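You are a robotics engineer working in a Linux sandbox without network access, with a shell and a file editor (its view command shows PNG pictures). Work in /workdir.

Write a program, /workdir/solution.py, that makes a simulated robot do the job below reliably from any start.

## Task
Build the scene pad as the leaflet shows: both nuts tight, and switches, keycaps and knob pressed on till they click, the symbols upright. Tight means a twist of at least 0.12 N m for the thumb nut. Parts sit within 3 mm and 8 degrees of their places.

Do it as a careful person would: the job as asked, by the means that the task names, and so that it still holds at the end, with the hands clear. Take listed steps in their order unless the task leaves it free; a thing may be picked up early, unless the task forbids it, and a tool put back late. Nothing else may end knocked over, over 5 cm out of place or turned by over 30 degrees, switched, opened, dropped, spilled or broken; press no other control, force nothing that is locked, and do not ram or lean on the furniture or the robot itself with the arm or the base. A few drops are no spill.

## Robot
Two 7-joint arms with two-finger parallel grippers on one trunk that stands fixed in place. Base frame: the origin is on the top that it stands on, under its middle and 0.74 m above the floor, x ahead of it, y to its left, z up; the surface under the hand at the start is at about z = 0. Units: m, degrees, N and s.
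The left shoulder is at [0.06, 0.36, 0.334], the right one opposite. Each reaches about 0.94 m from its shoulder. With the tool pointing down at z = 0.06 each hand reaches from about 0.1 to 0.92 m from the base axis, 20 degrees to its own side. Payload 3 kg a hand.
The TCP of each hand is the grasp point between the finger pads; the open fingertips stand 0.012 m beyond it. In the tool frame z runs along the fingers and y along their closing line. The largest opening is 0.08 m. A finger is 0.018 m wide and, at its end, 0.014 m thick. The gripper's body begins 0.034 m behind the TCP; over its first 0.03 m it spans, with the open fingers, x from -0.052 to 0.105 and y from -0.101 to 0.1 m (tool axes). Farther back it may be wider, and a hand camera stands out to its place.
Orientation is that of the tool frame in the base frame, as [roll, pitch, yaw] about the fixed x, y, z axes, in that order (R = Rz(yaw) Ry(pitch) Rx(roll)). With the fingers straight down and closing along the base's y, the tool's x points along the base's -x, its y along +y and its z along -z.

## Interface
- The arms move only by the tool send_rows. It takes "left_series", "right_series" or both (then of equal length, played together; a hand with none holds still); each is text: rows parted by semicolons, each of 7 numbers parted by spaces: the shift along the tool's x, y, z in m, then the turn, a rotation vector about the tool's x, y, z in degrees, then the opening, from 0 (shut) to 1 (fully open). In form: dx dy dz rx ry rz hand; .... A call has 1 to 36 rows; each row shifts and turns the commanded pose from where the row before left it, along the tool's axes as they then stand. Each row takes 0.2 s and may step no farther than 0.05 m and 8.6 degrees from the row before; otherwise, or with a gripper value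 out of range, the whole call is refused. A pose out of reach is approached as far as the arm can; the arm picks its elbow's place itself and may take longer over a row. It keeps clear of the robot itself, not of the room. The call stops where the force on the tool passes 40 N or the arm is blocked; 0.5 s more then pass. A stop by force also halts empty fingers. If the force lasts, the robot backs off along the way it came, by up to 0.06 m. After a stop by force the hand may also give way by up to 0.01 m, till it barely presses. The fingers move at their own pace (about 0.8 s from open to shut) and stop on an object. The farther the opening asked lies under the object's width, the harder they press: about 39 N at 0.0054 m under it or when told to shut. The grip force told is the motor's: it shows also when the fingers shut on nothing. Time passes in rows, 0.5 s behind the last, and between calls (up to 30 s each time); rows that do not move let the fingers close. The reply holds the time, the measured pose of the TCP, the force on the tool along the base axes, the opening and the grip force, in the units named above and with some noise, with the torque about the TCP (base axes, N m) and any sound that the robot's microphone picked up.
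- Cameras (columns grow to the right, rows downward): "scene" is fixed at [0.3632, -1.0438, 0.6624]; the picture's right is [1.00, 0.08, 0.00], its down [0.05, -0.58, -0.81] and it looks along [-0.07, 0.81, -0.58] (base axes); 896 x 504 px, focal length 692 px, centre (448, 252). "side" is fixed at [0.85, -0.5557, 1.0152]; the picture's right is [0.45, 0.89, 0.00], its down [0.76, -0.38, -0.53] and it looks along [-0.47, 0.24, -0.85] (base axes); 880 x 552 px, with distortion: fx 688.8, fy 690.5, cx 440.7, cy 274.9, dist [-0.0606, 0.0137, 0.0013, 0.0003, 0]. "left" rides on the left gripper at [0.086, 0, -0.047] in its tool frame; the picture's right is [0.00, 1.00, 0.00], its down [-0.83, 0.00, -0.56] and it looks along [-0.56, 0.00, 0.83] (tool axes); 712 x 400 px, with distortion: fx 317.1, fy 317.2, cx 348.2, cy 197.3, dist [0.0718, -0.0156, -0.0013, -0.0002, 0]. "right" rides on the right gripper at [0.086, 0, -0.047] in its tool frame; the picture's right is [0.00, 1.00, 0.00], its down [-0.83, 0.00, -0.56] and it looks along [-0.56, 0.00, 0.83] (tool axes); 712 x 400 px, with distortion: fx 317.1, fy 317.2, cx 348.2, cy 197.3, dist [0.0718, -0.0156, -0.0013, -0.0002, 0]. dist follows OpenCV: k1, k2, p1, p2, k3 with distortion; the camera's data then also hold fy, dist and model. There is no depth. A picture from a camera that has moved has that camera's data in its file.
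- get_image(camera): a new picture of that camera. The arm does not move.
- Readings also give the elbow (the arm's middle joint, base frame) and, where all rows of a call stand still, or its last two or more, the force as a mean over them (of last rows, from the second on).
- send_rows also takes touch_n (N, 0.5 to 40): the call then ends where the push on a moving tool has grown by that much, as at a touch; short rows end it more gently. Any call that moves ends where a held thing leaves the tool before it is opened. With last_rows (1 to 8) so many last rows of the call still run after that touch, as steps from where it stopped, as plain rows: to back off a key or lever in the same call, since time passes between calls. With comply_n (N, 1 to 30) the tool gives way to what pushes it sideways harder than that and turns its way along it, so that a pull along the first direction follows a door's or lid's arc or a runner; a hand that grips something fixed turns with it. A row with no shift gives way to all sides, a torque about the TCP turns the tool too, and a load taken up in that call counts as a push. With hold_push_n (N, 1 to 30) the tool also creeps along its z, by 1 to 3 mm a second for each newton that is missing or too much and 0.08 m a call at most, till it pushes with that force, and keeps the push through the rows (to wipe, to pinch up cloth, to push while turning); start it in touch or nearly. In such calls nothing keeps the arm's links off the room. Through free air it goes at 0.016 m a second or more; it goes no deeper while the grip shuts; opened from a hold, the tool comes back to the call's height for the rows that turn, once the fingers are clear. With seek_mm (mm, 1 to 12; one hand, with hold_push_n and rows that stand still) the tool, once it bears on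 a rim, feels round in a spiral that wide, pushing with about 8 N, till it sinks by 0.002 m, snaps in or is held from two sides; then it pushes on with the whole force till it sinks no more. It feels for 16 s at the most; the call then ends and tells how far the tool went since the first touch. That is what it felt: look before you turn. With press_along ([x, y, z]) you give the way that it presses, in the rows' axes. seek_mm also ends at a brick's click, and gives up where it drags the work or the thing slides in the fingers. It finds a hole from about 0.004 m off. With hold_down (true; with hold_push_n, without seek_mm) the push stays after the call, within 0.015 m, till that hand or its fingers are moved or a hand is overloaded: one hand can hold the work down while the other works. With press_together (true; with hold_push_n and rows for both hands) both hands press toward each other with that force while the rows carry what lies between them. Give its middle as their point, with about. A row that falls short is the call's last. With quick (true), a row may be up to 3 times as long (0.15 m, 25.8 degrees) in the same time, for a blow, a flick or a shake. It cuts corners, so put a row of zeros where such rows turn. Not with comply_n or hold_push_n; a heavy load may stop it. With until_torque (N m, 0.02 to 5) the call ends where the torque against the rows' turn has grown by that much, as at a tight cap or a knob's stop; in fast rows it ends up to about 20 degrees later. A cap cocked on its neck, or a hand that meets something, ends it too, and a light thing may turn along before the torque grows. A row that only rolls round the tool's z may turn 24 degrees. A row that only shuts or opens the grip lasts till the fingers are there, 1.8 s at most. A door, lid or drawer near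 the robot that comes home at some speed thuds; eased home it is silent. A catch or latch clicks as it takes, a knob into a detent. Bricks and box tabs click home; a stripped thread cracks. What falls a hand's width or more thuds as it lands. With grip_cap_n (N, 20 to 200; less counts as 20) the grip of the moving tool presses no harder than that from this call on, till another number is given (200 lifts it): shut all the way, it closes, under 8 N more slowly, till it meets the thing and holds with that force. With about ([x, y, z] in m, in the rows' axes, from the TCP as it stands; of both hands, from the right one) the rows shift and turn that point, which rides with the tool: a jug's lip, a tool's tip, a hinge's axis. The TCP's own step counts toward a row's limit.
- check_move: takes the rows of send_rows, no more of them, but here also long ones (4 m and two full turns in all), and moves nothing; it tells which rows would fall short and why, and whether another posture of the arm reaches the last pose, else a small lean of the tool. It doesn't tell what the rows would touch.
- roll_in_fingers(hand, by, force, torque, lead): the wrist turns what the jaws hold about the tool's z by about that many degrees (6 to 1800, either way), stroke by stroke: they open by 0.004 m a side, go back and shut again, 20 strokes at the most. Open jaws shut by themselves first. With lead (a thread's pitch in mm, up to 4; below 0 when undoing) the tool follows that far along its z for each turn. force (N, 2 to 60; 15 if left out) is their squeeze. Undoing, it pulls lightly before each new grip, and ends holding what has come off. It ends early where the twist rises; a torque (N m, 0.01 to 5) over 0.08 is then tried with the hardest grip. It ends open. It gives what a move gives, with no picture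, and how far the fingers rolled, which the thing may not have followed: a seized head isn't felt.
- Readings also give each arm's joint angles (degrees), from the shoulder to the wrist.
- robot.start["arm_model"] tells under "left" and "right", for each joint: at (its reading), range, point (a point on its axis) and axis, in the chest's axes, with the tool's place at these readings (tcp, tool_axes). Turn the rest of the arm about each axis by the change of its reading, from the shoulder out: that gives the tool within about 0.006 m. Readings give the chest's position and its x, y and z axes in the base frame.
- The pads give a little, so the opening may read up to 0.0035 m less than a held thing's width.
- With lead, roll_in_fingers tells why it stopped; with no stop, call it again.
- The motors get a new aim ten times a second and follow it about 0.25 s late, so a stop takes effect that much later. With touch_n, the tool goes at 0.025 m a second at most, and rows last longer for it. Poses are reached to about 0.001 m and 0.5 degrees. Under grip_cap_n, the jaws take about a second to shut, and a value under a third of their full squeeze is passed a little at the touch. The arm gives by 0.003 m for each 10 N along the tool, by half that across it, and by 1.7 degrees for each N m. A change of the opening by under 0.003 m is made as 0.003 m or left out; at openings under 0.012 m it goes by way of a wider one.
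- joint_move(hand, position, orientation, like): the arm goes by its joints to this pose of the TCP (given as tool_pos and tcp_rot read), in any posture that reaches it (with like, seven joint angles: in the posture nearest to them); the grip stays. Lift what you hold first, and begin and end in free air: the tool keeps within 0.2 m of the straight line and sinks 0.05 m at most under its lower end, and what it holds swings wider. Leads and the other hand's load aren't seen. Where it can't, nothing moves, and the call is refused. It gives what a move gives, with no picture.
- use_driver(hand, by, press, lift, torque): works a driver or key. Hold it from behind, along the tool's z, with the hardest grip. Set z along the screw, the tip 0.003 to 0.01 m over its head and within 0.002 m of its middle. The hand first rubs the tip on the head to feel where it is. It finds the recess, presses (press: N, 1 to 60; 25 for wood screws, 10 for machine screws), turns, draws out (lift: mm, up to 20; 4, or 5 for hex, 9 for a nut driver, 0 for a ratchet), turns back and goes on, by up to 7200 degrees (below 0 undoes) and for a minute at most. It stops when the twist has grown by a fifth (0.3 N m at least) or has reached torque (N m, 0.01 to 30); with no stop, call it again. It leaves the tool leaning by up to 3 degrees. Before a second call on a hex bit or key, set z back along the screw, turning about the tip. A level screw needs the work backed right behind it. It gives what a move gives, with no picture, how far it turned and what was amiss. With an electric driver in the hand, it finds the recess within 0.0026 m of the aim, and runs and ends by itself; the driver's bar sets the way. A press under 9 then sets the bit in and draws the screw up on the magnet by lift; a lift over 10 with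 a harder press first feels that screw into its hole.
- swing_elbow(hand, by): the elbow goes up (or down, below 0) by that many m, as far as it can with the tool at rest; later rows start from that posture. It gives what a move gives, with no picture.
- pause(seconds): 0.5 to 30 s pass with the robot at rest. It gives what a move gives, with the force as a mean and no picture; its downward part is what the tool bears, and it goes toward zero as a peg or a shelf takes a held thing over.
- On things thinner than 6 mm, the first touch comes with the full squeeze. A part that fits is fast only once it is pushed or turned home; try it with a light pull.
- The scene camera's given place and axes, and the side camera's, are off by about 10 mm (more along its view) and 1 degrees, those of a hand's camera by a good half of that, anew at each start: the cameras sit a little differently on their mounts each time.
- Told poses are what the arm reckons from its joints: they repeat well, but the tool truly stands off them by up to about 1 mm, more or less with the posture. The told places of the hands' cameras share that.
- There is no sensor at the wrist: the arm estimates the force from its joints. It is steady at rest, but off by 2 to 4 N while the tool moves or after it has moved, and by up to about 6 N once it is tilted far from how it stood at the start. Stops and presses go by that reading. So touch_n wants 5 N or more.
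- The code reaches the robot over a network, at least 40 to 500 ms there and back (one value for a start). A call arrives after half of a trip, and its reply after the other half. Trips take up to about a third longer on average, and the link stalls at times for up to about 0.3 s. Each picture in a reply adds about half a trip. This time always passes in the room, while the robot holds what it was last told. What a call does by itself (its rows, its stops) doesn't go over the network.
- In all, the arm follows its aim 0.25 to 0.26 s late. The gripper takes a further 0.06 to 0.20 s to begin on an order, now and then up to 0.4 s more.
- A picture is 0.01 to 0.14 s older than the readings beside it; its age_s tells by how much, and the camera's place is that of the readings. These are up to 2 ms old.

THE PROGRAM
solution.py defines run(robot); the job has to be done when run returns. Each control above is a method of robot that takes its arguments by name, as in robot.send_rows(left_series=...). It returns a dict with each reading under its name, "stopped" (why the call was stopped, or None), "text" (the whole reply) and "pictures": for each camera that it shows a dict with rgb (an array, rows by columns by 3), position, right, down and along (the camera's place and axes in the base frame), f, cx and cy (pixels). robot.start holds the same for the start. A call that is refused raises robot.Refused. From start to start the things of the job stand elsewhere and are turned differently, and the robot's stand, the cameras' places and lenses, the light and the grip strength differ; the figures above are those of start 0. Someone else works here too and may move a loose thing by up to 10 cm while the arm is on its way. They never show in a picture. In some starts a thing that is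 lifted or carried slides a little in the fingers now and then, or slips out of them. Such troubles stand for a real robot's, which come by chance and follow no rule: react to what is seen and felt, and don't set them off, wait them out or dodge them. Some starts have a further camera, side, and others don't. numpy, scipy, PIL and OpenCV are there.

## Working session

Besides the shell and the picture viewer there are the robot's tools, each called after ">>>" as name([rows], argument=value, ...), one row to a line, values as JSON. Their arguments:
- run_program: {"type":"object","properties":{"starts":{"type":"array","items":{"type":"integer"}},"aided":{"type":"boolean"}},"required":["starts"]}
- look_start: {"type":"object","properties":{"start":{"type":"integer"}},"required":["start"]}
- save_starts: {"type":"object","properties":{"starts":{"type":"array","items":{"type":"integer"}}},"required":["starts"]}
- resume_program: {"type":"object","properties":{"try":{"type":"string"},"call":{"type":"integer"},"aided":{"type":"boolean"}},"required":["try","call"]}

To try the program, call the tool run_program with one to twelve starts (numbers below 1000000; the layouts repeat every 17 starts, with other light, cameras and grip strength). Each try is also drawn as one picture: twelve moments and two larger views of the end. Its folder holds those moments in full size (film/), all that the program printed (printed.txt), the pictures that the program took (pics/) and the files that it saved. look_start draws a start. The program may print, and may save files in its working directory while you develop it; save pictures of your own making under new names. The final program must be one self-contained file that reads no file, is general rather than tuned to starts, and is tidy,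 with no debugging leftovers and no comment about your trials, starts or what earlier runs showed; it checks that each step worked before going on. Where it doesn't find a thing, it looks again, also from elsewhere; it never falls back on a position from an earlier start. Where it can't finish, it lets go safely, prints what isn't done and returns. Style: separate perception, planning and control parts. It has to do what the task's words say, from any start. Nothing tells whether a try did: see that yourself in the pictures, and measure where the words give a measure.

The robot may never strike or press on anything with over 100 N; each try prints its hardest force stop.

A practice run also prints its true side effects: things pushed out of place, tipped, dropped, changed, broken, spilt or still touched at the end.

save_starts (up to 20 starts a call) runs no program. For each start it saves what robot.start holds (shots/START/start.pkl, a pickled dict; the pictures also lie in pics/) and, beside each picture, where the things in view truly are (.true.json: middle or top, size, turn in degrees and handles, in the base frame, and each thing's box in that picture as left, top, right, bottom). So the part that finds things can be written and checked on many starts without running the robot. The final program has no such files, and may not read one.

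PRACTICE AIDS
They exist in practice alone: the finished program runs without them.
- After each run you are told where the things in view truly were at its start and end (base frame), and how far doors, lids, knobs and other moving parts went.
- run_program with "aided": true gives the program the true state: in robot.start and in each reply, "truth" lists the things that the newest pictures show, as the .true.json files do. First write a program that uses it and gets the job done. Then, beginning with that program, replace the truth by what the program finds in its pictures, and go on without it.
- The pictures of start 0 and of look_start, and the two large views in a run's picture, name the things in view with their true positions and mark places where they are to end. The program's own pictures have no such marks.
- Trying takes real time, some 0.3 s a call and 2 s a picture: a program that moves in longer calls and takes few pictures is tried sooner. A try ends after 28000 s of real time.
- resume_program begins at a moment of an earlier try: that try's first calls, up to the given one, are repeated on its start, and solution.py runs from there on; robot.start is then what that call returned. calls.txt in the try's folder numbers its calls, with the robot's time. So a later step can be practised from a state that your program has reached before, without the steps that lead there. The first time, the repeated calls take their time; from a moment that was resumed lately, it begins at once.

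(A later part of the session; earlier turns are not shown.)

```bash
cd /workdir; cat src/f_grasp.py; cat src/b_sight.py
```

```text
# ------------------------------------------------------------------------------------------------------
# Where to look from, and how to take and set down a part
# ------------------------------------------------------------------------------------------------------

MOUNT = frame((0.086, 0, -0.047), Rotation.from_euler("xyz", (-34.2, 0, 90), degrees=True).as_matrix())
TIPS_TO_TOOL = DOWN @ shift(z=-FINGERTIP)
EASY = 90                                                   # a plan that costs less needs no alternative
ROLL = shift(z=8 * MM) @ turn("y", 83) @ shift(z=-8 * MM)   # as far as the hand can lean between taking and laying down
HOVER = 0.085                                               # height of the TCP over a place of work
ANY_WAY = {5: 10, 18: 5, 34.2: 2, 48: 7}                    # leans of a camera from the vertical, with their costs
FROM_ABOVE = {5: 0, 18: 26, 34.2: 60}


def finger_corners(gap):
    """Corners of the two fingers in the tool frame."""
    profile = ((0, FINGERTIP), (0.0145, FINGERTIP), (0.028, -0.03), (0, -0.035))
    return [np.array([(x, way * (gap / 2 + y), z) for x in (-0.0095, 0.0095) for y, z in profile]) for way in (1, -1)]


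def looking(point, yaw, lean, distance):
    """The tool pose from which the camera sees the point in its middle, leaning from the vertical toward the yaw."""
    camera = level(*point, yaw) @ DOWN @ turn("y", 34.2 - lean) @ frame(rotation=MOUNT[:3, :3]) @ shift(z=-distance)
    return camera @ inv(MOUNT)


def hovering(kind, tool):
    """The pose, back along the fingers, at which the hand travels to and from a place of work."""
    height = HOVER + 0.01 * (kind is BOARD or kind is PLATE) + 0.08 * max(0.0, -tool[2, 0])
    return backed(tool, height - tool[2, 3])


def tips_of(tool):
    return apply(tool, (0, 0, FINGERTIP))


def lowest_point(tool):
    """Height of the fingertips, or of the hand's body if that is lower."""
    balls = np.r_[HAND_BALLS[:-FINGER_BALLS], [(x, 0, FINGERTIP, 0) for x in (-0.009, 0.009)]]
    return (apply(tool, balls[:, :3])[:, 2] - balls[:, 3]).min()


def opening_for(kind):
    return min(FULL_OPENING, kind.width + 0.012)


def load_of(kind, held):
    """Balls for a part that has this pose in the tool frame; small parts vanish between the fingers."""
    if kind.name not in SHEET_COLOURS:
        return NO_LOAD
    places = [(x, y, 0) for x in np.linspace(-0.07, 0.07, 8) for y in (-0.019, 0.019)]
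    return np.c_[apply(held, places), np.full(len(places), 0.014)]


def fingers_clear(tool, opening, clutter):
    """Whether the open fingers can come straight down to this pose."""
    tips = tool @ shift(z=FINGERTIP)
    x, y, z = apply(inv(level(*place_of(tips), yaw_of(tips))), clutter[:, :3]).T
    lean = 0.016 * tool[2, 0] / tool[2, 2]
    along = np.maximum(np.abs(x - lean / 2) - 0.009 - abs(lean) / 2, 0)
    gaps = np.hypot(along, np.maximum(np.abs(y) - opening / 2 - 0.016, 0))
    return bool(((gaps > clutter[:, 3]) | (z + clutter[:, 3] < lowest_point(tool) - tips[2, 3] - 0.3 * MM)
                 | (z - clutter[:, 3] > 0.03)).all())


# Ways to get at a part in a corner, with their risks: how the hand leans, how far the fingers reach past the
# part's middle (mm), and how askew they close on a square part.
TILTS = {0: 0, -12: 4, 15: 4, -22: 9, 30: 8, -33: 16, 43: 14, 50: 20, 55: 30, 58: 45}
BITES = {9: 0, 5: 3, 2: 9, -0.5: 20, -2.5: 35, -4: 55}
SKEWS = {0: 0, -11: 8, 11: 8, -22: 22, 22: 22}


def leaning_grips(kind):
    """Pairs of a risk and a grip, the surest first."""
    if kind.name in SHEET_COLOURS:
        ways = ([(0, np.eye(4)), (10, turn("z", 90))] if kind is BOARD
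                else [(abs(x) / 4, shift(x * MM)) for x in (0, 22, -22, 44, 66)])
        grips = [(risk + more, raised(grip, 0.009 * abs(np.sin(np.radians(tilt)))) @ way @ turn("y", tilt) @ TIPS_TO_TOOL)
                 for tilt, risk in TILTS.items() for grip in kind.grips for more, way in ways]
        return sorted(grips, key=lambda pair: pair[0])
    grips, round_part = [], kind.turns == 12
    for tilt, bite, skew in itertools.product(TILTS, BITES, (0, 15) if round_part else SKEWS):
        tool = turn("y", tilt) @ TIPS_TO_TOOL
        tool = raised(tool, 0.7 * MM - lowest_point(tool))
        angle = np.radians(abs(tilt)) + 1e-6
        ahead = min(0.009 * np.cos(angle), (kind.waist - tips_of(tool)[2]) / np.tan(angle))
        short = ahead - bite * MM
        risk = TILTS[tilt] + BITES[bite] + (0 if round_part else SKEWS[skew])
        if (bite > 0 or not round_part) and short + 0.009 * np.cos(angle) > -2 * MM:
            tool = shift(np.copysign(1, tilt) * short) @ tool
            grips += [(risk, turn("z", yaw_of(grip) + skew) @ tool) for grip in kind.grips]
    return sorted(grips, key=lambda pair: pair[0])


ROLLING_GRIPS = [(0, shift(MM, 0, 0.7 * MM - lowest_point(tool)) @ tool)
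                 for tool in (turn("y", -33) @ TIPS_TO_TOOL, turn("z", 180) @ turn("y", 50) @ TIPS_TO_TOOL)]

# How to move a part: the arm, the tool's pose on the part, and the part's pose at its goal.
Plan = namedtuple("Plan", "cost arm grip goal")


class Planner:
    def __init__(self, room, bench, dice):
        self.room, self.bench, self.dice = room, bench, dice
        self.failed = []                                    # arms, with the poses at which they couldn't take a part

    def outlook(self, arms, point, distance, leans):
        """The arm and posture that see the point most easily, from farther off if need be; or None."""
        self.room.clutter = self.bench.clutter()
        options = []
        for farther, (rank, arm) in itertools.product((0, 0.04, 0.08, 0.14), enumerate(arms)):
            for yaw, lean in itertools.product(range(0, 360, 45), leans):
                q, cost = self.room.posture(arm, looking(point, yaw, lean, distance + farther))
                if q is not None and self._sees(arm, q, point):
                    options.append((cost + 25 * rank + leans[lean] + 600 * farther, arm, q))
            if options and min(option[0] for option in options) < 30 + 1000 * farther + 25 * rank:
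                break
        return min(options, key=lambda option: option[0])[1:] if options else None

    def _sees(self, arm, q, point):
        line = np.linspace(place_of(arm.chain.tool(q) @ MOUNT), point, 20)
        on_leaflet = ((line @ self.room.leaflet[:, :3].T + self.room.leaflet[:, 3]).max(1) < 0.01).any()
        return not on_leaflet and ball_gaps(np.c_[line, np.zeros(20)][None], self.room.in_the_way(arm, q))[0] > 0.012

    def calibration_postures(self, arm):
        """Over the base: one posture with the hand rolled all round, and two off to the sides."""
        self.room.clutter = None

        def over(x, height):
            options = [self.room.posture(arm, self.bench.pad @ level(x, 0, height, yaw) @ DOWN)
                       for yaw in range(0, 360, 45)]
            return min(options, key=lambda option: option[1])[0]

        middle = over(0, 0.13)
        rolled = [] if middle is None else [np.r_[middle[:6], roll] for roll in (85, 0, -85, -170)]
        postures = rolled + [q for q in (over(-0.06, 0.19), over(0.06, 0.19)) if q is not None]
        return [q for q in postures if self.room.clearance(arm, q)[0] > 0]

    def easiest(self, arm, tools):
        return min(tools, key=lambda tool: self._reach(arm, None, tool))

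    def _reach(self, arm, kind, tool, load=NO_LOAD):
        return self.room.posture(arm, hovering(kind, tool), tool, load)[1]

    def _hopeless(self, arm, tool):
        """Whether the arm has failed at a pose much like this one, and with no less room."""
        return any(other is arm and apart(pose, tool) < 0.025 and norm(untwist(inv(pose) @ tool)[3:]) < 13
                   and self.room.hand_room(tool) < self.room.hand_room(pose) + 1.5 * MM for other, pose in self.failed)

    def _takes(self, arms, kind, part, grips):
        """Plans, as yet without a goal, for the first few of the grips (with their risks) that can be made."""
        self.room.clutter = self.bench.clutter(but=part)
        obstacles = np.concatenate([self.room.clutter, MAST_BALLS] + [arm.chain.foot for arm in arms])
        plans = []
        for risk, grip in grips:
            tool = part @ grip
            if len(plans) >= 24 or lowest_point(tool) < -6 * MM:
                continue
            if self.room.hand_room(tool) > 0 and fingers_clear(tool, opening_for(kind), obstacles):
                tried = [Plan(self._reach(arm, kind, tool) + 12 * rank + risk, arm, grip, None)
                         for rank, arm in enumerate(arms) if not self._hopeless(arm, tool)]
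                plans += [plan for plan in tried if np.isfinite(plan.cost)]
        return sorted(plans, key=lambda plan: plan.cost)

    def _deliveries(self, kind, takes, goals, fits, weight=1):
        known, plans = {}, []
        for take, goal in itertools.product(takes, goals):
            tool = goal @ take.grip
            key = (take.arm.side, *np.round(tool[:3].ravel(), 3))
            if key not in known:
                known[key] = self._reach(take.arm, kind, tool, load_of(kind, inv(take.grip))) if fits(tool) else np.inf
            plans.append(take._replace(cost=take.cost + weight * known[key], goal=goal))
        return sorted((plan for plan in plans if np.isfinite(plan.cost)), key=lambda plan: plan.cost)

    def to_seat(self, arms, part, seat):
        """Plans that take the part straight to its seat, with the goal in the pad's frame."""
        kind, pad = seat.kind, self.bench.pad
        takes = self._takes(arms, kind, part, [(0, grip @ TIPS_TO_TOOL) for grip in kind.grips])
        self.room.clutter = None
        goals = [pad @ seat.pose @ turn("z", 360 * k / kind.turns) for k in range(kind.turns)]
        between_rows = kind.name not in ("board", "plate", "nut")
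        plans = self._deliveries(kind, takes, goals,
                                 lambda tool: not between_rows or abs(tool[:3, 1] @ pad[:3, 1]) > 0.99, weight=2)
        return [plan._replace(goal=inv(pad) @ plan.goal) for plan in plans]

    def at_seat(self, arms, seat):
        """The arm and the tool pose with which the fingertips come down most easily on the top of a part in its seat."""
        self.room.clutter = None
        tools = [self.bench.pad @ raised(seat.pose, seat.kind.size[2]) @ turn("z", yaw) @ TIPS_TO_TOOL for yaw in (0, 180)]
        return min(itertools.product(arms, tools), key=lambda pair: self._reach(pair[0], None, pair[1]))

    def off_pad(self, arms, stray):
        """Plans to take, from above, the thing that fills these points of the pad; each with the fingers' opening.

        The fingers are to get as low as the parts round it allow, with some room to both sides of it.
        """
        swept = patch(90, 20)[:, [1, 0, 2]]
        swept = swept[np.abs(swept[:, 1]) > 5 * MM]
        options = []
        for yaw, margin, offset in itertools.product(range(0, 180, 15), (14, 9, 4), (0, -4, 4)):
            low, high = np.percentile(apply(turn("z", -yaw), stray)[:, :2], (2, 98), axis=0)
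            width = np.clip(high[1] - low[1], 0.016, 0.028)
            tips, opening = turn("z", yaw) @ shift(*(low + high) / 2 + (offset * MM, 0)), width + margin * MM
            flare = 3 * np.maximum(np.abs(swept[:, 1]) - opening / 2 - 0.015, 0)
            floor = (self.bench.relief(apply(tips, swept)) - flare).max()
            options.append(((2 * floor + width) / MM - 0.5 * margin + abs(offset), raised(tips, floor + MM), opening))
        self.room.clutter = None
        options.sort(key=lambda option: option[0])
        plans = []
        for (cost, tips, opening), arm, yaw in itertools.product(options[:12], arms, (0, 180)):
            grip = tips @ turn("z", yaw) @ TIPS_TO_TOOL
            plans.append((Plan(cost + 0.1 * self._reach(arm, None, self.bench.pad @ grip), arm, grip, None), opening))
        return sorted((pair for pair in plans if np.isfinite(pair[0].cost)), key=lambda pair: pair[0].cost)

    def free_spots(self, kind, but=None):
        """Poses for the part on bare table near the pad, where both arms reach it easily; the best first."""
        pad, sheet = self.bench.pad, kind.name in SHEET_COLOURS
        places = apply(pad, ground((0, 0), 0.3, 0.02).reshape(-1, 3) * [1, 0.7, 1]) * [1, 1, 0]
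        yaws = yaw_of(pad) + np.arange(0, 180 if sheet else 1, 30)
        spots = np.array([level(*place, yaw) for place in places for yaw in yaws])

        def room(balls):
            local = (balls[:, :2] - spots[:, None, :2, 3]) @ spots[:, :2, :2]
            return (norm(np.maximum(np.abs(local) - kind.size[:2] / 2, 0), axis=2) - balls[:, 3]).min(1, initial=1.0)

        leaflet = np.array(beads(*leaflet_corners(self.bench.leaflet)[[0, 3]], 0.04, 20))
        free = room(np.r_[self.bench.clutter(but), leaflet]) - 4 * MM
        known = room(np.c_[self.bench.unseen, np.full(len(self.bench.unseen), 0.02)]) > 0
        places = spots[:, :3, 3]
        reaches = cdist(places[:, :2], [SHOULDER[:2], SHOULDER[:2] * (1, -1)])
        strain = np.abs(reaches - np.clip(reaches, 0.36, 0.66)).sum(1) + np.maximum(0, 0.25 - norm(places, axis=1))
        merit = 4 * np.minimum(free, 0.035) - strain - 0.15 * norm(places - place_of(pad), axis=1) + 0.1 * known
        usable = (free > 6 * MM) & (apply(inv(self.bench.leaflet), places)[:, 1] < 0)
        chosen = []
        for spot in spots[usable][np.argsort(-merit[usable])]:
            if len(chosen) < 24 and all(apart(spot, other) > 0.03 or yaw_of(spot) != yaw_of(other) for other in chosen):
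                chosen.append(spot)
        return chosen

    def _leads_on(self, kind, part):
        """Whether a part can go from there straight to its seat, or a fallen part can be rolled there."""
        seats = [seat for seat in SEATS[len(self.bench.mounted):] if seat.kind is kind]
        if seats:
            return bool(self.to_seat(self.room.arms, part, seats[0]))
        to_roll = kind.edges and not kind.marks and tilt_of(part) < 45
        return not to_roll or bool(self._takes(self.room.arms, kind, raised(part, -2 * MM), ROLLING_GRIPS))

    def aside(self, kind, takes, part=None, lie=np.eye(4)):
        """Plans that bring a part, taken in one of these ways, to a free spot and leave it lying so."""
        clutter, makeshift = self.bench.clutter(but=part), []
        for spot in self.free_spots(kind, part) if takes else []:
            self.room.clutter = clutter
            goals = [spot @ turn("z", yaw) @ lie for yaw in range(0, 360, 180 if kind.name in SHEET_COLOURS else 90)]
            plans = self._deliveries(kind, takes, goals, lambda tool: fingers_clear(tool, opening_for(kind), clutter))
            fit = [goal for goal in goals if any(plan.goal is goal for plan in plans) and self._leads_on(kind, goal)]
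            if fit:
                return [plan for plan in plans if any(plan.goal is goal for goal in fit)]
            makeshift = makeshift or plans
        return makeshift

    def rolls(self, arms, kind, part):
        """Plans that lay a fallen part on its next side, rolling it toward its x or any way that looks the same."""
        for spin in turn("z", self.dice.permutation(kind.turns) * 360 / kind.turns):
            plans = self.aside(kind, self._takes(arms, kind, part @ spin, ROLLING_GRIPS), part, ROLL)
            if plans:
                return [plan._replace(grip=spin @ plan.grip, goal=plan.goal @ inv(spin)) for plan in plans]
        return []

    def drag(self, arms, kind, part):
        """The arm, the pose with its shut fingers on a sheet that lies against the pad, and the pose to draw it to."""
        outward = np.sign(part[:3, 1] @ (place_of(part) - place_of(self.bench.pad)))
        tips, way = apply(part, (0, 0.014 * outward, kind.size[2])), 0.035 * outward * unit(part[:3, 1] * (1, 1, 0))
        self.room.clutter = None
        tools = [level(*tips, yaw_of(part) + yaw) @ TIPS_TO_TOOL for yaw in (90, -90, 0, 180)]
        arm, tool = min(itertools.product(arms, tools), key=lambda pair: self._reach(pair[0], kind, pair[1]))
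        return arm, tool, frame(way) @ tool

    def out_of_corner(self, arms, kind, part):
        """Plans that move a part which is hard to get at to a free spot, with the hand leaning if need be."""
        takes = self._takes(arms, kind, part, leaning_grips(kind))
        return next(filter(None, (self.aside(kind, takes[k:k + 4], part) for k in range(0, len(takes), 4))), [])


# ======================================================================================================
# Perception: pictures, and models of edges that are fitted to them
# ======================================================================================================

ROBOT = 2                                                   # marks the pixels that the robot may cover


class View:
    """One picture with its lens, the told pose of its camera and the correction of that pose."""

    def __init__(self, picture, fix=np.eye(4), tool=None):
        self.rgb = picture["rgb"].astype(np.float32)
        axes = np.column_stack([picture["right"], picture["down"], picture["along"]])
        self.told = frame(picture["position"], Rotation.from_matrix(axes).as_matrix())
        self.fix, self.tool = fix, tool
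        self.lens = np.array([[picture["f"], 0, picture["cx"]], [0, picture.get("fy", picture["f"]), picture["cy"]],
                              [0, 0, 1]], float)
        self.distortion = np.array(picture.get("dist", np.zeros(5)), float)
        self.hidden = np.zeros(self.rgb.shape[:2], np.uint8)

    @property
    def camera(self):
        return self.told @ self.fix

    def pixels(self, points):
        """Pixels of points given in the camera's frame."""
        x, y = np.moveaxis(points[..., :2] / np.maximum(points[..., 2:], MM), -1, 0)
        k1, k2, p1, p2, k3 = self.distortion
        r2 = np.minimum(x * x + y * y, 2.5)
        gain = 1 + r2 * (k1 + r2 * (k2 + r2 * k3))
        bent = np.stack([x * gain + 2 * p1 * x * y + p2 * (r2 + 2 * x * x),
                         y * gain + p1 * (r2 + 2 * y * y) + 2 * p2 * x * y], -1)
        return bent * np.diag(self.lens)[:2] + self.lens[:2, 2]

    def project(self, points):
        return self.pixels(apply(inv(self.camera), points))

    def sample(self, pixels, image=None):
        pixels = pixels.astype(np.float32)
        return cv2.remap(self.rgb if image is None else image, pixels[..., 0], pixels[..., 1], cv2.INTER_LINEAR,
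                         borderMode=cv2.BORDER_REPLICATE)

    def shows(self, pixels, margin=4):
        size = np.array(self.hidden.shape[::-1])
        inside = ((pixels > margin) & (pixels < size - 1 - margin)).all(-1)
        u, v = np.moveaxis(np.clip(pixels, 0, size - 1).astype(int), -1, 0)
        return inside & (self.hidden[v, u] == 0)

    def hide(self, corners, margin=3):
        """Marks what a convex body, given in the base frame, covers."""
        points = apply(inv(self.camera), np.linspace(corners[:, None], corners, 16).reshape(-1, 3))
        pixels = self.pixels(points[points[:, 2] > 0.01])
        if len(pixels):
            hull = cv2.convexHull(np.round(pixels).astype(np.int32))
            cv2.fillConvexPoly(self.hidden, hull, 1)
            cv2.polylines(self.hidden, [hull], True, 1, 2 * margin)

    def without(self, *bodies):
        view = copy.copy(self)
        view.hidden = self.hidden.copy()
        for corners in bodies:
            view.hide(corners)
        return view

    @cached_property
    def smooth(self):
        return cv2.GaussianBlur(self.rgb, (0, 0), 0.7)

    @cached_property
    def rays(self):
        """Directions, in the camera's frame, of every fourth pixel each way."""
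        height, width = self.hidden.shape
        pixels = np.stack(np.meshgrid(np.arange(1.5, width, 4), np.arange(1.5, height, 4)), -1)
        flat = cv2.undistortPoints(pixels.reshape(-1, 1, 2), self.lens, self.distortion).reshape(pixels.shape)
        return unit(np.dstack([flat, np.ones(flat.shape[:2])]))

    def hide_balls(self, balls, margin):
        middles, radii = apply(inv(self.camera), balls[:, :3]), balls[:, 3] + margin
        distances = norm(middles, axis=1)
        outside = distances > radii
        covered = self.rays @ unit(middles[outside]).T > np.sqrt(1 - (radii / distances)[outside] ** 2)
        self.hidden |= ROBOT * cv2.resize(covered.any(-1).astype(np.uint8), self.hidden.shape[::-1])

    def before_robot(self):
        """The view for a thing that is known to lie in front of the robot."""
        view = copy.copy(self)
        view.hidden = self.hidden % ROBOT
        return view

    def plan(self, image, points):
        """The image's values at points of the room, and zero where the view doesn't show them."""
        local = apply(inv(self.camera), points)
        pixels = self.pixels(local)
        shown = self.shows(pixels) & (local[..., 2] > 0.02)
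        return self.sample(pixels, image) * shown.reshape(shown.shape + (1,) * (image.ndim - 2))

    @cached_property
    def tints(self):
        """For each pixel, against the table's grey: how much lighter, redder than green and yellower than blue."""
        small = self.rgb[2::4, 2::4]
        rays = self.rays @ self.camera[:3, :3].T
        spots = place_of(self.camera) + rays * (self.camera[2, 3] / np.maximum(-rays[..., 2:], 1e-3))
        grey = (np.ptp(small, axis=2) < 0.25 * small.mean(2)) & (small.mean(2) > 55) & (self.hidden[2::4, 2::4] == 0)
        near = grey & (np.abs(spots[..., :2] - (0.25, 0)) < (0.2, 0.4)).all(-1)
        table = np.median(small[near if near.sum() > 300 else grey if grey.any() else ...].reshape(-1, 3), 0)
        mix = np.array([[1 / 3, 1 / 3, 1 / 3], [1, -1, 0], [0.5, 0.5, -1]])
        return (np.log((self.rgb + 15) / (table + 15)) @ mix.T).astype(np.float32)


# Points on edges, the edges' directions, points on their inner side, and the colour direction in which the
# inner side exceeds the outer.
Edges = namedtuple("Edges", "at along inner hue")

LIGHT = np.ones(3) / 3
DARK = -LIGHT
RED, GREEN, BLUE = np.array([1, -0.5, -0.5]), np.array([-1, 1, 0]), np.array([-1, 0, 1])
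ORANGE, YELLOW = -BLUE, np.array([0.5, 0.5, -1])
PAPER = np.array([2, 0.6, -1.8])                            # against the table
SHINY = np.zeros(3)                                         # may be lighter or darker


def join(*sets):
    return Edges(*(np.concatenate(column) for column in zip(*sets)))


def pick(edges, which):
    return Edges(*(column[which] for column in edges))


def moved(pose, edges):
    return Edges(apply(pose, edges.at), edges.along @ pose[:3, :3].T, apply(pose, edges.inner), edges.hue)


def rectangle(length, width, x=0.0, y=0.0, z=0.0):
    """Corners, counterclockwise; the measures are in mm as in all shapes below."""
    return (np.array([[-1, -1, 0], [1, -1, 0], [1, 1, 0], [-1, 1, 0]]) * [length / 2, width / 2, 0] + [x, y, z]) * MM


def square(side, x=0.0, y=0.0, z=0.0):
    return rectangle(side, side, x, y, z)


def circle(diameter, x=0.0, y=0.0, z=0.0, count=20):
    angle = (np.arange(count) + 0.5) * 2 * np.pi / count
    return (np.c_[np.cos(angle), np.sin(angle), 0 * angle] * diameter / 2 / np.cos(np.pi / count) + [x, y, z]) * MM


def strokes(starts, ends, inner, hue, spacing):
    counts = np.maximum(1, np.round(norm(ends - starts, axis=1) / (spacing * MM))).astype(int)
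    k = np.repeat(np.arange(len(starts)), counts)
    share = (np.arange(len(k)) - (np.cumsum(counts) - counts)[k] + 0.5) / counts[k]
    return Edges(starts[k] + share[:, None] * (ends - starts)[k], unit(ends - starts)[k],
                 np.broadcast_to(inner, starts.shape)[k], np.tile(np.array(hue, float), (len(k), 1)))


def outline(corners, hue, spacing, eye=None, inset=0.0):
    """Sides of a level polygon with its inside to the left; with an eye, only those that hide their wall."""
    starts, ends = corners, np.roll(corners, -1, 0)
    along = unit(ends - starts)
    left = np.cross([0, 0, 1.0], along)
    keep = np.ones(len(starts), bool) if eye is None else ((eye - starts) * left).sum(1) > 0
    return strokes((starts + inset * MM * along)[keep], (ends - inset * MM * along)[keep],
                   ((starts + ends) / 2 + MM * left)[keep], hue, spacing)


def flattened(points, eye):
    return (points - eye)[:, :2] / np.maximum(eye[2] - points[:, 2:], MM)


def silhouette(corners, hue, spacing, eye):
    """Outline of a convex body, as the eye above it sees it."""
    ring = corners[ConvexHull(flattened(corners, eye)).vertices]
    return strokes(ring, np.roll(ring, -1, 0), corners.mean(0), hue, spacing)


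def silhouettes(bodies, eye):
    """Outlines of convex bodies, each with its hue, except where they lie on a nearer one or on one of the same hue."""
    bodies, sets = sorted(bodies, key=lambda body: norm(body[0].mean(0) - eye)), []
    covers = [ConvexHull(flattened(corners, eye)).equations for corners, _ in bodies]
    for k, (corners, hue) in enumerate(bodies):
        edges = silhouette(corners, hue, 1.5, eye)
        for j, cover in enumerate(covers):
            if j < k or j > k and bodies[j][1] is hue:
                edges = pick(edges, (flattened(edges.at, eye) @ cover[:, :2].T + cover[:, 2]).max(1) > 0)
        sets.append(edges)
    return join(*sets)


def in_picture(view, edges):
    """Those of the edges (in the camera's frame) that the view shows, with their pixels and outward normals."""
    pixels = view.pixels(edges.at)
    normals = unit((view.pixels(edges.at + 0.1 * MM * edges.along) - pixels)[:, ::-1] * [1, -1])
    normals *= np.sign(((pixels - view.pixels(edges.inner)) * normals).sum(1))[:, None]
    shown = view.shows(pixels) & (edges.at[:, 2] > 0.02)
    return shown, pixels[shown], normals[shown]


def contrast(steps, hues):
    """How well colour steps suit the hues that are expected of them."""
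    return np.where(hues.any(-1), (steps * hues).sum(-1), np.abs(steps.mean(-1)))


def trace(view, pixels, normals, hues, reach):
    """Offset and strength of the steepest colour step along each normal."""
    if not len(pixels):
        return np.zeros(0), np.zeros(0)
    offsets = np.arange(-reach - 2, reach + 2.01, 0.25)
    profile = view.sample(pixels[:, None] + offsets[:, None] * normals[:, None])
    slope = contrast(-4 * gaussian_filter1d(profile, 2.5, axis=1, order=1)[:, 7:-7], hues[:, None])
    before, here, after = slope[:, :-2], slope[:, 1:-1], slope[:, 2:]
    peaks = np.where((here >= before) & (here > after), here, 0)
    top = (np.arange(len(pixels)), peaks.argmax(1))
    fine = 0.125 * (before - after)[top] / np.minimum((before - 2 * here + after)[top], -1e-6)
    return offsets[8:-8][top[1]] + np.clip(fine, -0.125, 0.125), peaks[top]


Fit = namedtuple("Fit", "values support count")
FAINT = 3.0                                                 # grey levels a pixel: weaker steps are no edges


def adjust(shape, views, in_camera, spreads, reaches):
    """Finds the values for which in_camera(view, values) lays the shape on the edges in the views.

    The values start at zero and are expected within their spreads; the search narrows through the reaches
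    (pixels). The support is the share of the visible edge points that lie on an edge in the end.
    """
    spreads = np.asarray(spreads, float)
    values = np.zeros(len(spreads))
    for reach in reaches:
        misses, slopes, count = [], [], 0
        for view in views:
            pose = in_camera(view, values * spreads)
            edges = shape(place_of(inv(pose)))
            shown, pixels, normals = in_picture(view, moved(pose, edges))
            offsets, strengths = trace(view, pixels, normals, edges.hue[shown], reach)
            found, count = strengths > FAINT, count + len(pixels)
            nudged = [view.pixels(apply(in_camera(view, (values + 1e-4 * step) * spreads), edges.at[shown][found]))
                      for step in np.eye(len(values))]
            slopes.append(((nudged - pixels[found]) * normals[found]).sum(-1).T / 1e-4)
            misses.append(-offsets[found])
        misses, slopes = np.concatenate(misses), np.concatenate(slopes)
        step = np.zeros(len(values))
        for _ in range(8):
            weights = 4 / (1 + ((misses + slopes @ step) / (0.15 * reach + 0.05)) ** 2)
            step = -np.linalg.solve(slopes.T @ (slopes * weights[:, None]) + np.eye(len(values)),
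                                    slopes.T @ (weights * misses) + values)
        values += step
    return Fit(values * spreads, (np.abs(misses + slopes @ step) < 0.6).sum() / max(count, 1), count)


Sighting = namedtuple("Sighting", "pose support count")
ON_TABLE = (3 * MM, 3 * MM, 0.7 * MM, 0.1, 0.1, 5)


def settle(shape, views, guess, spreads=ON_TABLE, reaches=(5, 4, 3, 2, 1.5)):
    """The pose near the guess at which the shape fits the views."""
    fit = adjust(shape, views, lambda view, step: inv(view.camera) @ guess @ twist(step), spreads, reaches)
    return Sighting(guess @ twist(fit.values), fit.support, fit.count)


def best(sightings):
    return max(sightings, key=lambda sighting: sighting.support)


def preferred(sighting, rival):
    """The sighting, unless its rival is clearly better."""
    return rival if rival.support > sighting.support + 0.15 else sighting
```

```bash
cd /workdir; cat src/c_spot.py | sed -n 1,140p; grep -n "held_well" src/*.py; tail -n 30 runs/053_start134/printed.txt | cut -c1-200
```

```text
# ------------------------------------------------------------------------------------------------------
# Finding things without knowing where they are
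# ------------------------------------------------------------------------------------------------------

def ramp(values, low, high):
    return np.clip((values - low) / (high - low), 0, 1).astype(np.float32)


def colour_maps(view):
    light, red, yellow = np.moveaxis(view.tints, -1, 0)
    brightest = cv2.dilate(light, np.ones((9, 9)))
    busy = cv2.blur(brightest - cv2.erode(light, np.ones((9, 9))), (15, 15))
    return {"orange": ramp(red, 0.2, 0.45) * ramp(yellow, 0.3, 0.6),
            "green": ramp(-red, 0.1, 0.3),
            "dark": ramp(-light, 0.25, 0.55) * ramp(np.abs(red), 0.35, 0.2),
            "print": ramp(cv2.blur(brightest, (15, 15)), 0.02, 0.15) * ramp(busy, 0.2, 0.45)}


def patch(length, width, x=0.0, y=0.0, z=0.0, rim=None):
    """Points that fill a level rectangle, or only its rim; in mm."""
    points = np.stack(np.meshgrid(np.linspace(-0.5, 0.5, 41) * length, np.linspace(-0.5, 0.5, 21) * width, 0), -1)
    points = points.reshape(-1, 3)
    if rim:
        points = points[(np.abs(points[:, :2]) >= np.array([length, width]) / 2 - rim).any(1)]
    return (points + [x, y, z]) * MM


def sheet_stencil(colour, height):
    return [(colour, 1, patch(152, 52, z=height)), (colour, -1, patch(184, 80, z=height, rim=5))]


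# Stencils: the colour to look for, whether it speaks for or against the thing, and where.
BASE_STENCIL = [("dark", 1, patch(170, 70, y=1, z=8, rim=6)), ("orange", 0.4, patch(150, 1, y=-34.4, z=8)),
                ("dark", -1, patch(198, 98, z=8, rim=4)), ("orange", -2, patch(150, 50, y=5, z=12))]
LEAFLET_STENCIL = (
    [("print", 0.25, patch(400, 20, y=share * LEAFLET_LEAN / MM, z=share * LEAFLET_HEIGHT / MM))
     for share in (0.1, 0.35, 0.6, 0.85)]
    + [("print", -0.4, patch(400, 20, y=-40))]
    + [("print", -0.2, patch(20, 20, x, 0.35 * LEAFLET_LEAN / MM, 0.35 * LEAFLET_HEIGHT / MM)) for x in (-245, 245)])


def ground(middle, half, cell):
    """A square grid of points on the table."""
    steps = np.arange(-half, half, cell)
    return np.stack(np.meshgrid(steps + middle[0], steps + middle[1], 0), -1)[:, :, 0]


def best_match(views, stencil, middle, half, cell, yaws):
    """The level pose within the square at which the stencil suits the views best, and its score (about 1)."""
    grid, maps = ground(middle, half, cell), [colour_maps(view) for view in views]
    layers = []
    for colour, _, points in stencil:
        spots = grid + [0, 0, points[0, 2]]
        seen = sum(view.plan(np.ones(view.hidden.shape, np.float32), spots) for view in views)
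        layers.append(sum(view.plan(own[colour], spots) for view, own in zip(views, maps)) / np.maximum(seen, 1))
    reach = int(max(norm(points[:, :2], axis=1).max() for _, _, points in stencil) / cell) + 1
    winner, best_score = None, -np.inf
    for yaw in yaws:
        score = 0
        for layer, (_, weight, points) in zip(layers, stencil):
            kernel = np.zeros((2 * reach + 1,) * 2, np.float32)
            columns, rows = np.round(apply(turn("z", yaw), points)[:, :2] / cell).astype(int).T + reach
            np.add.at(kernel, (rows, columns), weight / len(points))
            score = score + cv2.filter2D(layer, -1, kernel, borderType=cv2.BORDER_CONSTANT)
        if score.max() > best_score:
            winner, best_score = level(*grid[np.unravel_index(score.argmax(), score.shape)], yaw), score.max()
    return winner, best_score


def stripe_redness(views, base):
    stripe = apply(base, patch(150, 5, y=-34.4, z=8.7))[None]
    return max(view.plan(view.tints[..., 1], stripe).mean() for view in views)


def fit_leaflet(views, guess):
    return sweep(leaflet_edges, views, guess, 0.045, range(-14, 15), 2.5 * MM)[0]


def find_leaflet_and_base(views):
    """Their poses from views of the whole table; None for one that isn't seen."""
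    leaflet, score = best_match(views, LEAFLET_STENCIL, (0.3, 0), 0.7, 0.012, range(0, 360, 5))
    if score < 0.6:
        return None, None
    leaflet = fit_leaflet(views, leaflet)
    views, sightings = [view.without(leaflet_corners(leaflet)) for view in views], []
    for view in views:
        rough, _ = best_match([view], BASE_STENCIL, (0.25, 0), 0.5, 4 * MM, range(0, 360, 5))
        sightings += [settle(base_edges, [view], rough @ turn("z", yaw), (0.01, 0.01, 0.2 * MM, 0.01, 0.01, 4),
                             (4, 3, 2, 1.5)) for yaw in (0, 180)]
    base = max(sightings, key=lambda sighting: sighting.support * sighting.count)
    front = max((base.pose, base.pose @ turn("z", 180)), key=partial(stripe_redness, views))
    return leaflet, front if base.support > 0.5 and stripe_redness(views, front) > 0.15 else None


def camera_fix_and_base(views, guess):
    """The correction of the camera's told pose, and the base's pose, on which all the views agree; or None."""
    fit = adjust(base_edges, views, lambda view, x: inv(view.told @ twist(x[:6])) @ guess @ twist(x[6:]),
                 [6 * MM] * 3 + [0.6] * 3 + [0.01, 0.01, MM, 0.1, 0.1, 3], (30, 25, 20, 15, 10, 8, 5, 3, 2, 2))
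    if len(views) >= 4 and fit.support > 0.6:
        return twist(fit.values[:6]), guess @ twist(fit.values[6:])


Blob = namedtuple("Blob", "place name distance alone")
HUES = {"minus": -56, "plus": -113, "play": 164, "record": 30, "pause": 80}


def name_by_colour(tints):
    """What a small thing seems to be, from the tints of a patch that covers it."""
    light, red, _ = np.sort(tints, 0).T
    _, *colour = tints[np.argsort(-norm(tints[:, 1:], axis=1))[:40]].mean(0)
    hue, depth = np.degrees(np.arctan2(colour[1], colour[0])), norm(colour)
    darkest, lightest = light[:30].mean(), light[-15:].mean()
    if depth > 0.38:
        name = min(HUES, key=lambda name: abs(wrap(HUES[name] - hue)))
        return "nut" if name == "pause" and (hue < 77 or depth < 0.88) else name
    if red[-6:].mean() > 0.17:
        return "switch"
    if darkest < -0.72 and lightest > 0.08:
        return "stop"
    return "knob" if depth < 0.15 and darkest < -0.15 else None


def blobs(view):
    """The small things on the table in this view; one that doesn't stand alone may be a piece of something larger."""
    eye, cell = place_of(view.camera), 2 * MM
    grid = ground(eye, min(1.6 * eye[2], 0.4), cell) + [0, 0, 8 * MM]
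    tints = view.plan(cv2.GaussianBlur(view.tints, (0, 0), max(0.5, 0.4 * cell * view.lens[0, 0] / eye[2])), grid)
    shown = view.plan(np.ones(view.hidden.shape, np.uint8), grid)
    table = cv2.medianBlur(np.clip(128 + 100 * tints, 0, 255).astype(np.uint8), 31) / np.float32(100) - 1.275
    tints = (tints - table) * shown[..., None]
    fine, coarse = (cv2.GaussianBlur(view.tints[..., 0], (0, 0), blur) for blur in (0.7, 2))
    detail = view.plan(cv2.GaussianBlur(np.abs(fine - coarse), (0, 0), 1.5), grid)
    detail = np.maximum(detail - 1.5 * np.median(detail[shown >= shown.max()]), 0)
    energy = cv2.GaussianBlur(norm(tints * np.float32([0.6, 1, 0.7]), axis=2), (0, 0), 1.0)
    lumps = cv2.GaussianBlur(np.minimum(energy + 4 * detail, 0.35), (0, 0), 2.8)
    peaks = (lumps == cv2.dilate(lumps, np.ones((11, 11)))) & (lumps > 0.14) & (norm(table[..., 1:], axis=2) < 0.15)
    peaks &= cv2.erode(shown, np.ones((13, 13)), borderValue=0) > 0
    spokes = np.arange(5, 15)[:, None, None] * circle(2, count=24)[:, :2] / MM
src/g_hand.py:69:        self.held_gap, self.held_well = 0.0, True
src/h_job.py:222:        arm.held_well = sighting.support > 0.85 * kind.sure
src/h_job.py:223:        if arm.held_well:
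src/h_job.py:231:        if not self.arm.held_well:
Setback: the switch slipped out of the fingers.
Setback: the play doesn't sit well in the fingers.
Setback: the play doesn't sit well in the fingers.
Setback: the play doesn't sit well in the fingers.
Setback: the play doesn't sit well in the fingers.
Setback: the play doesn't sit well in the fingers.
Setback: the play slipped out of the fingers.
Setback: the play slipped out of the fingers.
Setback: the pause doesn't sit well in the fingers.
Setback: the pause doesn't sit well in the fingers.
Setback: the pause doesn't sit well in the fingers.
Setback: the pause slipped out of the fingers.
Setback: the pause slipped out of the fingers.
Setback: the stop doesn't sit well in the fingers.
Setback: the stop doesn't sit well in the fingers.
Setback: the stop doesn't sit well in the fingers.
Setback: the stop doesn't sit well in the fingers.
Setback: the stop doesn't sit well in the fingers.
Setback: the stop slipped out of the fingers.
Setback: the stop doesn't sit well in the fingers.
Setback: the stop doesn't sit well in the fingers.
Setback: the stop doesn't sit well in the fingers.
Setback: the stop doesn't sit well in the fingers.
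Giving up: trying again doesn't help.
Not done: stop cap, plus cap, minus cap, knob.
```

```bash
cd /workdir; sed -n 140,252p src/c_spot.py; sed -n 1,202p src/c_shapes.py | sed -n 60,202p
```

```text
    spokes = np.arange(5, 15)[:, None, None] * circle(2, count=24)[:, :2] / MM
    found = []
    for row, column in zip(*np.nonzero(peaks)):
        alone = view.sample(spokes + [column, row], energy).min(0).max() < 0.75 * min(lumps[row, column], 0.2)
        right, down = np.round(np.clip(3 * (grid[row, column] - eye)[:2] / eye[2], -2, 2)).astype(int)
        covered = tints[max(row + down - 6, 0):row + down + 7, max(column + right - 6, 0):column + right + 7]
        name = name_by_colour(covered.reshape(-1, 3))
        if name:
            found.append(Blob(grid[row, column] * [1, 1, 0], name, norm(grid[row, column] - eye), alone))
    return found


def steps_across(shape, view, pose, offsets, width):
    """The colour steps across the shape's visible edges (offsets x edges x 3) as it is shifted, and their hues."""
    middle = apply(pose, (0, 0, 8 * MM))
    slides = (view.project(middle + offsets) - view.project(middle)).reshape(-1, 1, 2)
    edges = shape(place_of(inv(pose) @ view.camera))
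    shown, pixels, normals = in_picture(view, moved(inv(view.camera) @ pose, edges))
    if shown.sum() < 8:
        return np.zeros((*offsets.shape[:-1], 1, 3)), SHINY[None]
    steps = np.subtract(*(view.sample(pixels + slides + way * normals, view.smooth) for way in (-width, width)))
    return steps.reshape(*offsets.shape[:-1], -1, 3), edges.hue[shown]


def sweep(shape, views, guess, reach, yaws, cell=MM):
    """Poses within the level reach of the guess at which the shape lies best on edges: one for each yaw, best first."""
    offsets, found = ground((0, 0), reach, cell).reshape(-1, 3), []
    for pose in guess @ turn("z", np.array(yaws)):
        contrasts = np.hstack([contrast(*steps_across(shape, view, pose, offsets, 1.5)) for view in views])
        scores = np.tanh(contrasts / 25).mean(1)
        found.append((scores.max(), frame(offsets[scores.argmax()]) @ pose))
    return [pose for _, pose in sorted(found, key=lambda item: -item[0])]


def faint_fit(shape, view, guess, reach):
    """The pose, within the level reach of the guess, of a thing that mirrors what is round it.

    Its edges are faint and of any colour, so the steps are averaged along them and count by how far they stand
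    out from the steps beside them.
    """
    offsets = ground((0, 0), reach + 2 * MM, 0.4 * MM)
    steps = uniform_filter1d(steps_across(shape, view, guess, offsets, 0.9)[0], 6, axis=2)
    sizes = norm(steps - gaussian_filter(steps, (3, 3, 0, 0)), axis=-1)
    scores = (sizes / (gaussian_filter(sizes, (4, 4, 0)) + 3)).mean(-1)
    scores = (scores - np.median(scores)) * (np.abs(offsets).max(-1) <= reach)
    peak = norm(offsets - offsets.reshape(-1, 3)[scores.argmax()], axis=-1) < 0.6 * MM
    weights = np.maximum(scores[peak] - 0.6 * scores.max(), 1e-9)
    return Sighting(frame(np.average(offsets[peak], 0, weights)) @ guess, scores.max(), sizes.shape[-1])


def ribbed_fit(view, guess):
    """The pose of a knob on its side, from its ribs as they show from above. Which end is its top stays open."""
    cell = 0.3 * MM
    grid = ground(place_of(guess), 0.048, cell) + (0, 0, 0.016)
    fine, coarse = (cv2.GaussianBlur(view.tints[..., 0], (0, 0), blur) for blur in (0.5, 1.5))
    down, across = np.gradient(view.plan(fine - coarse, grid))
    grain = (across + 1j * down) ** 2
    grain = gaussian_filter(grain / (np.abs(grain) + 0.016 ** 2), 17)
    strength = np.abs(grain)
    axis = np.exp(1j * (np.angle(grain) + np.pi) / 2)
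    pixels = np.stack(np.meshgrid(*(np.arange(len(grid)),) * 2), -1)
    beyond = [view.sample(pixels + way * np.dstack([axis.real, axis.imag]) / cell, strength) for way in (-0.021, 0.021)]
    ribs = (strength - np.maximum(*beyond)) * (norm(grid - place_of(guess), axis=2) < 0.032)    # a long edge runs on
    peak = np.unravel_index(ribs.argmax(), ribs.shape)
    weights = np.maximum(strength - 0.5 * strength[peak], 0) * (norm(grid - grid[peak], axis=2) < 0.016) + 1e-9
    middle = np.average(grid.reshape(-1, 3), 0, weights.ravel())
    from_above = unit(place_of(view.camera) - middle)[2] > 0.92
    return Sighting(level(*middle[:2], 0, np.angle(axis[peak], deg=True)), 2 * ribs[peak] * from_above, 0)


def locate_knob(kind, view, guess, reach):
    """The knob's outline says little about how it lies: on its side it shows its ribs, and upside down its dark hole."""
    ribs = ribbed_fit(view, guess)
    if kind is KNOB_ON_SIDE:
        return ribs
    pose, support, count = faint_fit(kind.edges, view, guess, reach)
    middle, ring = (view.plan(view.tints[..., 0], apply(pose, [circle(diameter, z=16) for diameter in diameters]))
                    for diameters in ((1, 2.5, 4, 5.5), (10, 12.5, 15)))
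    suits = ribs.support < KNOB_ON_SIDE.sure and (np.percentile(middle, 15) > np.median(ring) - 0.4) == (kind is KNOB)
    return Sighting(pose, support * suits, count)


def recognise(kind, view, guess, spreads):
    """The pose of a part near the guess, whatever is behind it."""
    if kind is KNOB:
        return faint_fit(knob_edges, view, guess, 3 * spreads[0])
    return settle(kind.marks, [view], guess, spreads)


def locate(kind, view, guess, reach=5 * MM, yaws=(-8, 0, 8)):
    """The pose of a part that the view shows within a few millimetres and degrees of the guess."""
    if kind.name in SHEET_COLOURS:
        pose, support, count = settle(kind.edges, [view], guess, (6 * MM, 6 * MM, 5 * MM, 4, 4, 4),
                                      (16, 12, 8, 5, 3, 2, 1.5))
        return Sighting(pose, support * (tilt_of(pose) < 42), count)
    guess = level(*place_of(guess)[:2], 0, yaw_of(guess))
    if kind.name == "knob":
        return locate_knob(kind, view, guess, reach)
    starts = sweep(kind.edges, [view], guess, reach, [0] if kind is NUT else yaws)[:3]
    pose, support, count = best(settle(kind.edges, [view], start, ON_TABLE, (3, 2, 1.5)) for start in starts)
    if kind.marks:
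        support = np.sqrt(support * settle(kind.marks, [view], pose, ON_TABLE, (2, 1.5)).support)
    return Sighting(frame(place_of(pose), guess[:3, :3]) if kind is NUT else pose, support, count)


def discover(kind, view, rough):
    """The pose of a part whose place is roughly known, but not how it is turned."""
    if kind.name not in SHEET_COLOURS:
        halves = np.array_split(np.arange(0, 360 / kind.turns, 10), 1 if kind.marks else 2)
        return best(locate(kind, view, rough, 15 * MM, yaws) for yaws in halves)
    lies = ((0, 0), (0.014, 0), (0.028, 0), (0.014, 22), (0.014, -22))    # it may have fallen on the pad
    starts = [raised(rough, height) @ turn("x", roll) @ turn("z", yaw) for yaw in (0, 180) for height, roll in lies]
    return locate(kind, view, best(locate(kind, view, start) for start in starts).pose)
    return join(outline(circle(17.2, z=11), SHINY, 3), outline(circle(5.6, z=11, count=16), DARK, 3))


def near_sides(side, z, hue, eye):
    """The sides of a square that face the eye; the hue is that of their outer neighbour against them."""
    return outline(square(side, z=z)[::-1], hue, 1.5, eye, 1.5)


def stem_edges(eye):
    red = outline(square(6.65, z=11.5), RED, 1.2, inset=0.6)
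    return pick(red, red.at[:, :2] @ unit(eye[:2]) > -MM)


def switch_edges(eye):
    return join(stem_edges(eye), outline(square(12.7, z=11.4), LIGHT, 1.5, inset=1), near_sides(15.6, 4.9, DARK, eye),
                near_sides(13.6, 1.1, LIGHT, eye))


def switch_marks(eye):
    return join(stem_edges(eye), near_sides(12.7, 11.5, SHINY, eye), near_sides(15.6, 4.9, DARK, eye))


def seated_switch_edges(eye):
    return join(stem_edges(eye), outline(square(12.7, z=11.4), SHINY, 1.5, inset=1), near_sides(15.6, 5, ORANGE, eye))


PLUS = np.array([(x * c - y * s, x * s + y * c, 10) for c, s in ((1, 0), (0, 1), (-1, 0), (0, -1))
                 for x, y in ((4.85, -1.4), (4.85, 1.4), (1.4, 1.4))]) * MM
# For each cap: the hue of its body against grey, the hue of its symbol against its body, and the symbol.
CAP_LOOKS = {
    "record": (RED, (0, 0.5, 0.5), [circle(8.6, z=10, count=16)]),
    "play": (GREEN, LIGHT, [np.array([(-3.3, -4.75, 10), (4.9, 0, 10), (-3.3, 4.75, 10)]) * MM]),
    "pause": (YELLOW, -YELLOW / 2, [rectangle(2.5, 8.6, x, z=10) for x in (-2.3, 2.3)]),
    "stop": (DARK, LIGHT, [square(7.5, z=10)]),
    "plus": (BLUE, LIGHT, [PLUS]),
    "minus": (-GREEN / 2 + BLUE * 0.8, LIGHT, [rectangle(9.6, 2.75, z=10)]),
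}


def symbol_edges(name, eye):
    _, ink, symbol = CAP_LOOKS[name]
    return join(*(outline(corners, ink, 1.3, inset=0.5) for corners in symbol))


def cap_edges(name, eye):
    return join(silhouette(CAP_BODY, CAP_LOOKS[name][0], 1.5, eye), symbol_edges(name, eye))


def knob_edges(eye):
    side = silhouette(KNOB_BODY, SHINY, 0.85, eye)
    return join(outline(circle(18.3, z=16, count=66), SHINY, 0.85), pick(side, side.at[:, 2] < 15 * MM))


# A kind of part: its edges, those of them that show against any background, the support that a true sighting
# has at least, its width between the fingers, its box, the number of turns about its axis that leave it the
# same, the places of the fingertips on it, and the height at which the fingers have to cover it.
Kind = namedtuple("Kind", "name edges marks sure width size turns grips waist", defaults=[0.0])


def small_kind(name, edges, marks, sure, width, height, turns, tips, waist):
    grips = [level(0, 0, tips * MM, yaw) for yaw in range(0, 360, 30 if turns == 12 else 90)]
    return Kind(name, edges, marks, sure, width * MM, np.array([width, width, height]) * MM, turns, grips, waist * MM)


BOARD = Kind("board", board_edges, board_edges, 0.42, 12 * MM, np.array([*SHEET, BOARD_THICK]), 1,
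             [level(*SHAFT, 2.8 * MM, yaw) for yaw in (90, -90)])
PLATE = Kind("plate", plate_edges, plate_edges, 0.42, SHEET[1], np.array([*SHEET, PLATE_THICK]), 1,
             [level(0, 0, 0.5 * MM, yaw) @ shift(-22 * MM) for yaw in (0, 180)])
NUT = small_kind("nut", nut_edges, nut_marks, 0.52, 17.4, 11, 12, 4.5, 7)
SWITCH = small_kind("switch", switch_edges, switch_marks, 0.58, 15.6, 15, 4, 3, 5.4)
KNOB = small_kind("knob", knob_edges, knob_edges, 0.48, 20, 16, 12, 4, 9)
CAPS = {name: small_kind(name, partial(cap_edges, name), partial(symbol_edges, name), 0.55, 18, 10, turns, 0.7, 1.5)
        for name, turns in zip(KEYS, (4, 1, 2, 4, 4, 2))}
SMALL_KINDS = {kind.name: kind for kind in (NUT, SWITCH, KNOB, *CAPS.values())}
SHEET_COLOURS = {"board": "green", "plate": "orange"}


def lump_of(kind):
    """Stands for a small part that may lie in any way, so that it has no edges to be known by."""
    return small_kind(kind.name, None, None, 0, 26, 16, 12, 0.7, 5)


def fallen(kind, edges, turns, sure=0.6):
    """Stands for a small part that has tipped over toward -x."""
    return small_kind(kind.name, edges, None, sure, kind.width / MM, kind.width / MM, turns, 0.7, 7)


def tipped(kind, bodies, tilts):
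    """The fallen kinds for a part made of these bodies, which can rest at these angles."""
    kinds = []
    for tilt in tilts:
        lie = turn("y", -tilt) @ shift(z=-kind.size[2] / 2)
        lie[2, 3] -= min(apply(lie, corners)[:, 2].min() for corners, _ in bodies)
        edges = partial(silhouettes, [(apply(lie, corners), hue) for corners, hue in bodies])
        kinds.append(fallen(kind, edges, max(kind.turns, 4) if tilt == 180 else 1))
    return kinds


KNOB_ON_SIDE = fallen(KNOB, knob_edges, 1, 0.42)
FALLEN = {"switch": tipped(SWITCH, SWITCH_BODIES, (104, 144, 180)), "nut": tipped(NUT, NUT_BODIES, (90, 180)),
          "knob": [KNOB_ON_SIDE, fallen(KNOB, knob_edges, 12, 0.4)],
          **{name: tipped(CAPS[name], [(CAP_BODY, CAP_LOOKS[name][0])], (99, 180)) for name in KEYS}}


# A place in the pad: the part's edges and pose there, how high over it the part can first touch, and under
# which height it has found its way in.
Seat = namedtuple("Seat", "label kind edges pose entry entered")
SEATS = (
    [Seat("board", BOARD, board_edges, shift(z=DECK_Z), 20 * MM, 12 * MM),
     Seat("plate", PLATE, plate_edges, shift(z=PLATE_Z - PLATE_THICK), 18.4 * MM, 11 * MM)]
    + [Seat(f"{side} nut", NUT, None, shift(*stud, PLATE_Z), 13.4 * MM, 7.5 * MM)
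       for side, stud in zip(SIDES, STUDS)]
    + [Seat(f"{name} switch", SWITCH, seated_switch_edges, shift(*key, SWITCH_Z), 6 * MM, 3.6 * MM)
       for name, key in KEYS.items()]
    + [Seat(f"{name} cap", CAPS[name], partial(symbol_edges, name), shift(*key, 27.1 * MM), 4 * MM, 2.9 * MM)
       for name, key in KEYS.items()]
    + [Seat("knob", KNOB, knob_edges, shift(*SHAFT, 27 * MM), 10 * MM, 8 * MM)])


def unhidden(edges, eye, corners):
    """Those of the edges that no upright box with these corners hides from the eye."""
    ends = (np.array([corners.min(0), corners.max(0)])[:, None] - edges.at) / (eye - edges.at + 1e-9)
    return pick(edges, np.maximum(ends.min(0).max(1), 0) >= ends.max(0).min(1))


def built_edges(seats, eye):
    """The plate and the small parts on it, in the pad's frame."""
    shaft = box_corners(shift(*SHAFT), (6 * MM, 6 * MM, SHAFT_TOP))
    sets = []
    for seat in (seat for seat in seats[1:] if seat.kind is not NUT):
        edges = moved(seat.pose, seat.edges(eye - place_of(seat.pose)))
        if seat.kind is PLATE:                              # the base's stripe blurs the plate's front edge
            edges = unhidden(pick(edges, edges.at[:, 1] > MM - SHEET[1] / 2), eye, shaft)
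        for other in seats[2:]:
            if other is not seat:
                edges = unhidden(edges, eye, box_corners(other.pose, other.kind.size, 0.3 * MM))
        sets.append(edges)
    return join(*sets)


def box_corners(pose, size, margin=0.0):
    length, width, height = np.asarray(size) / MM + margin / MM * np.array([2, 2, 1])
    return apply(pose, np.r_[rectangle(length, width), rectangle(length, width, z=height)])
```

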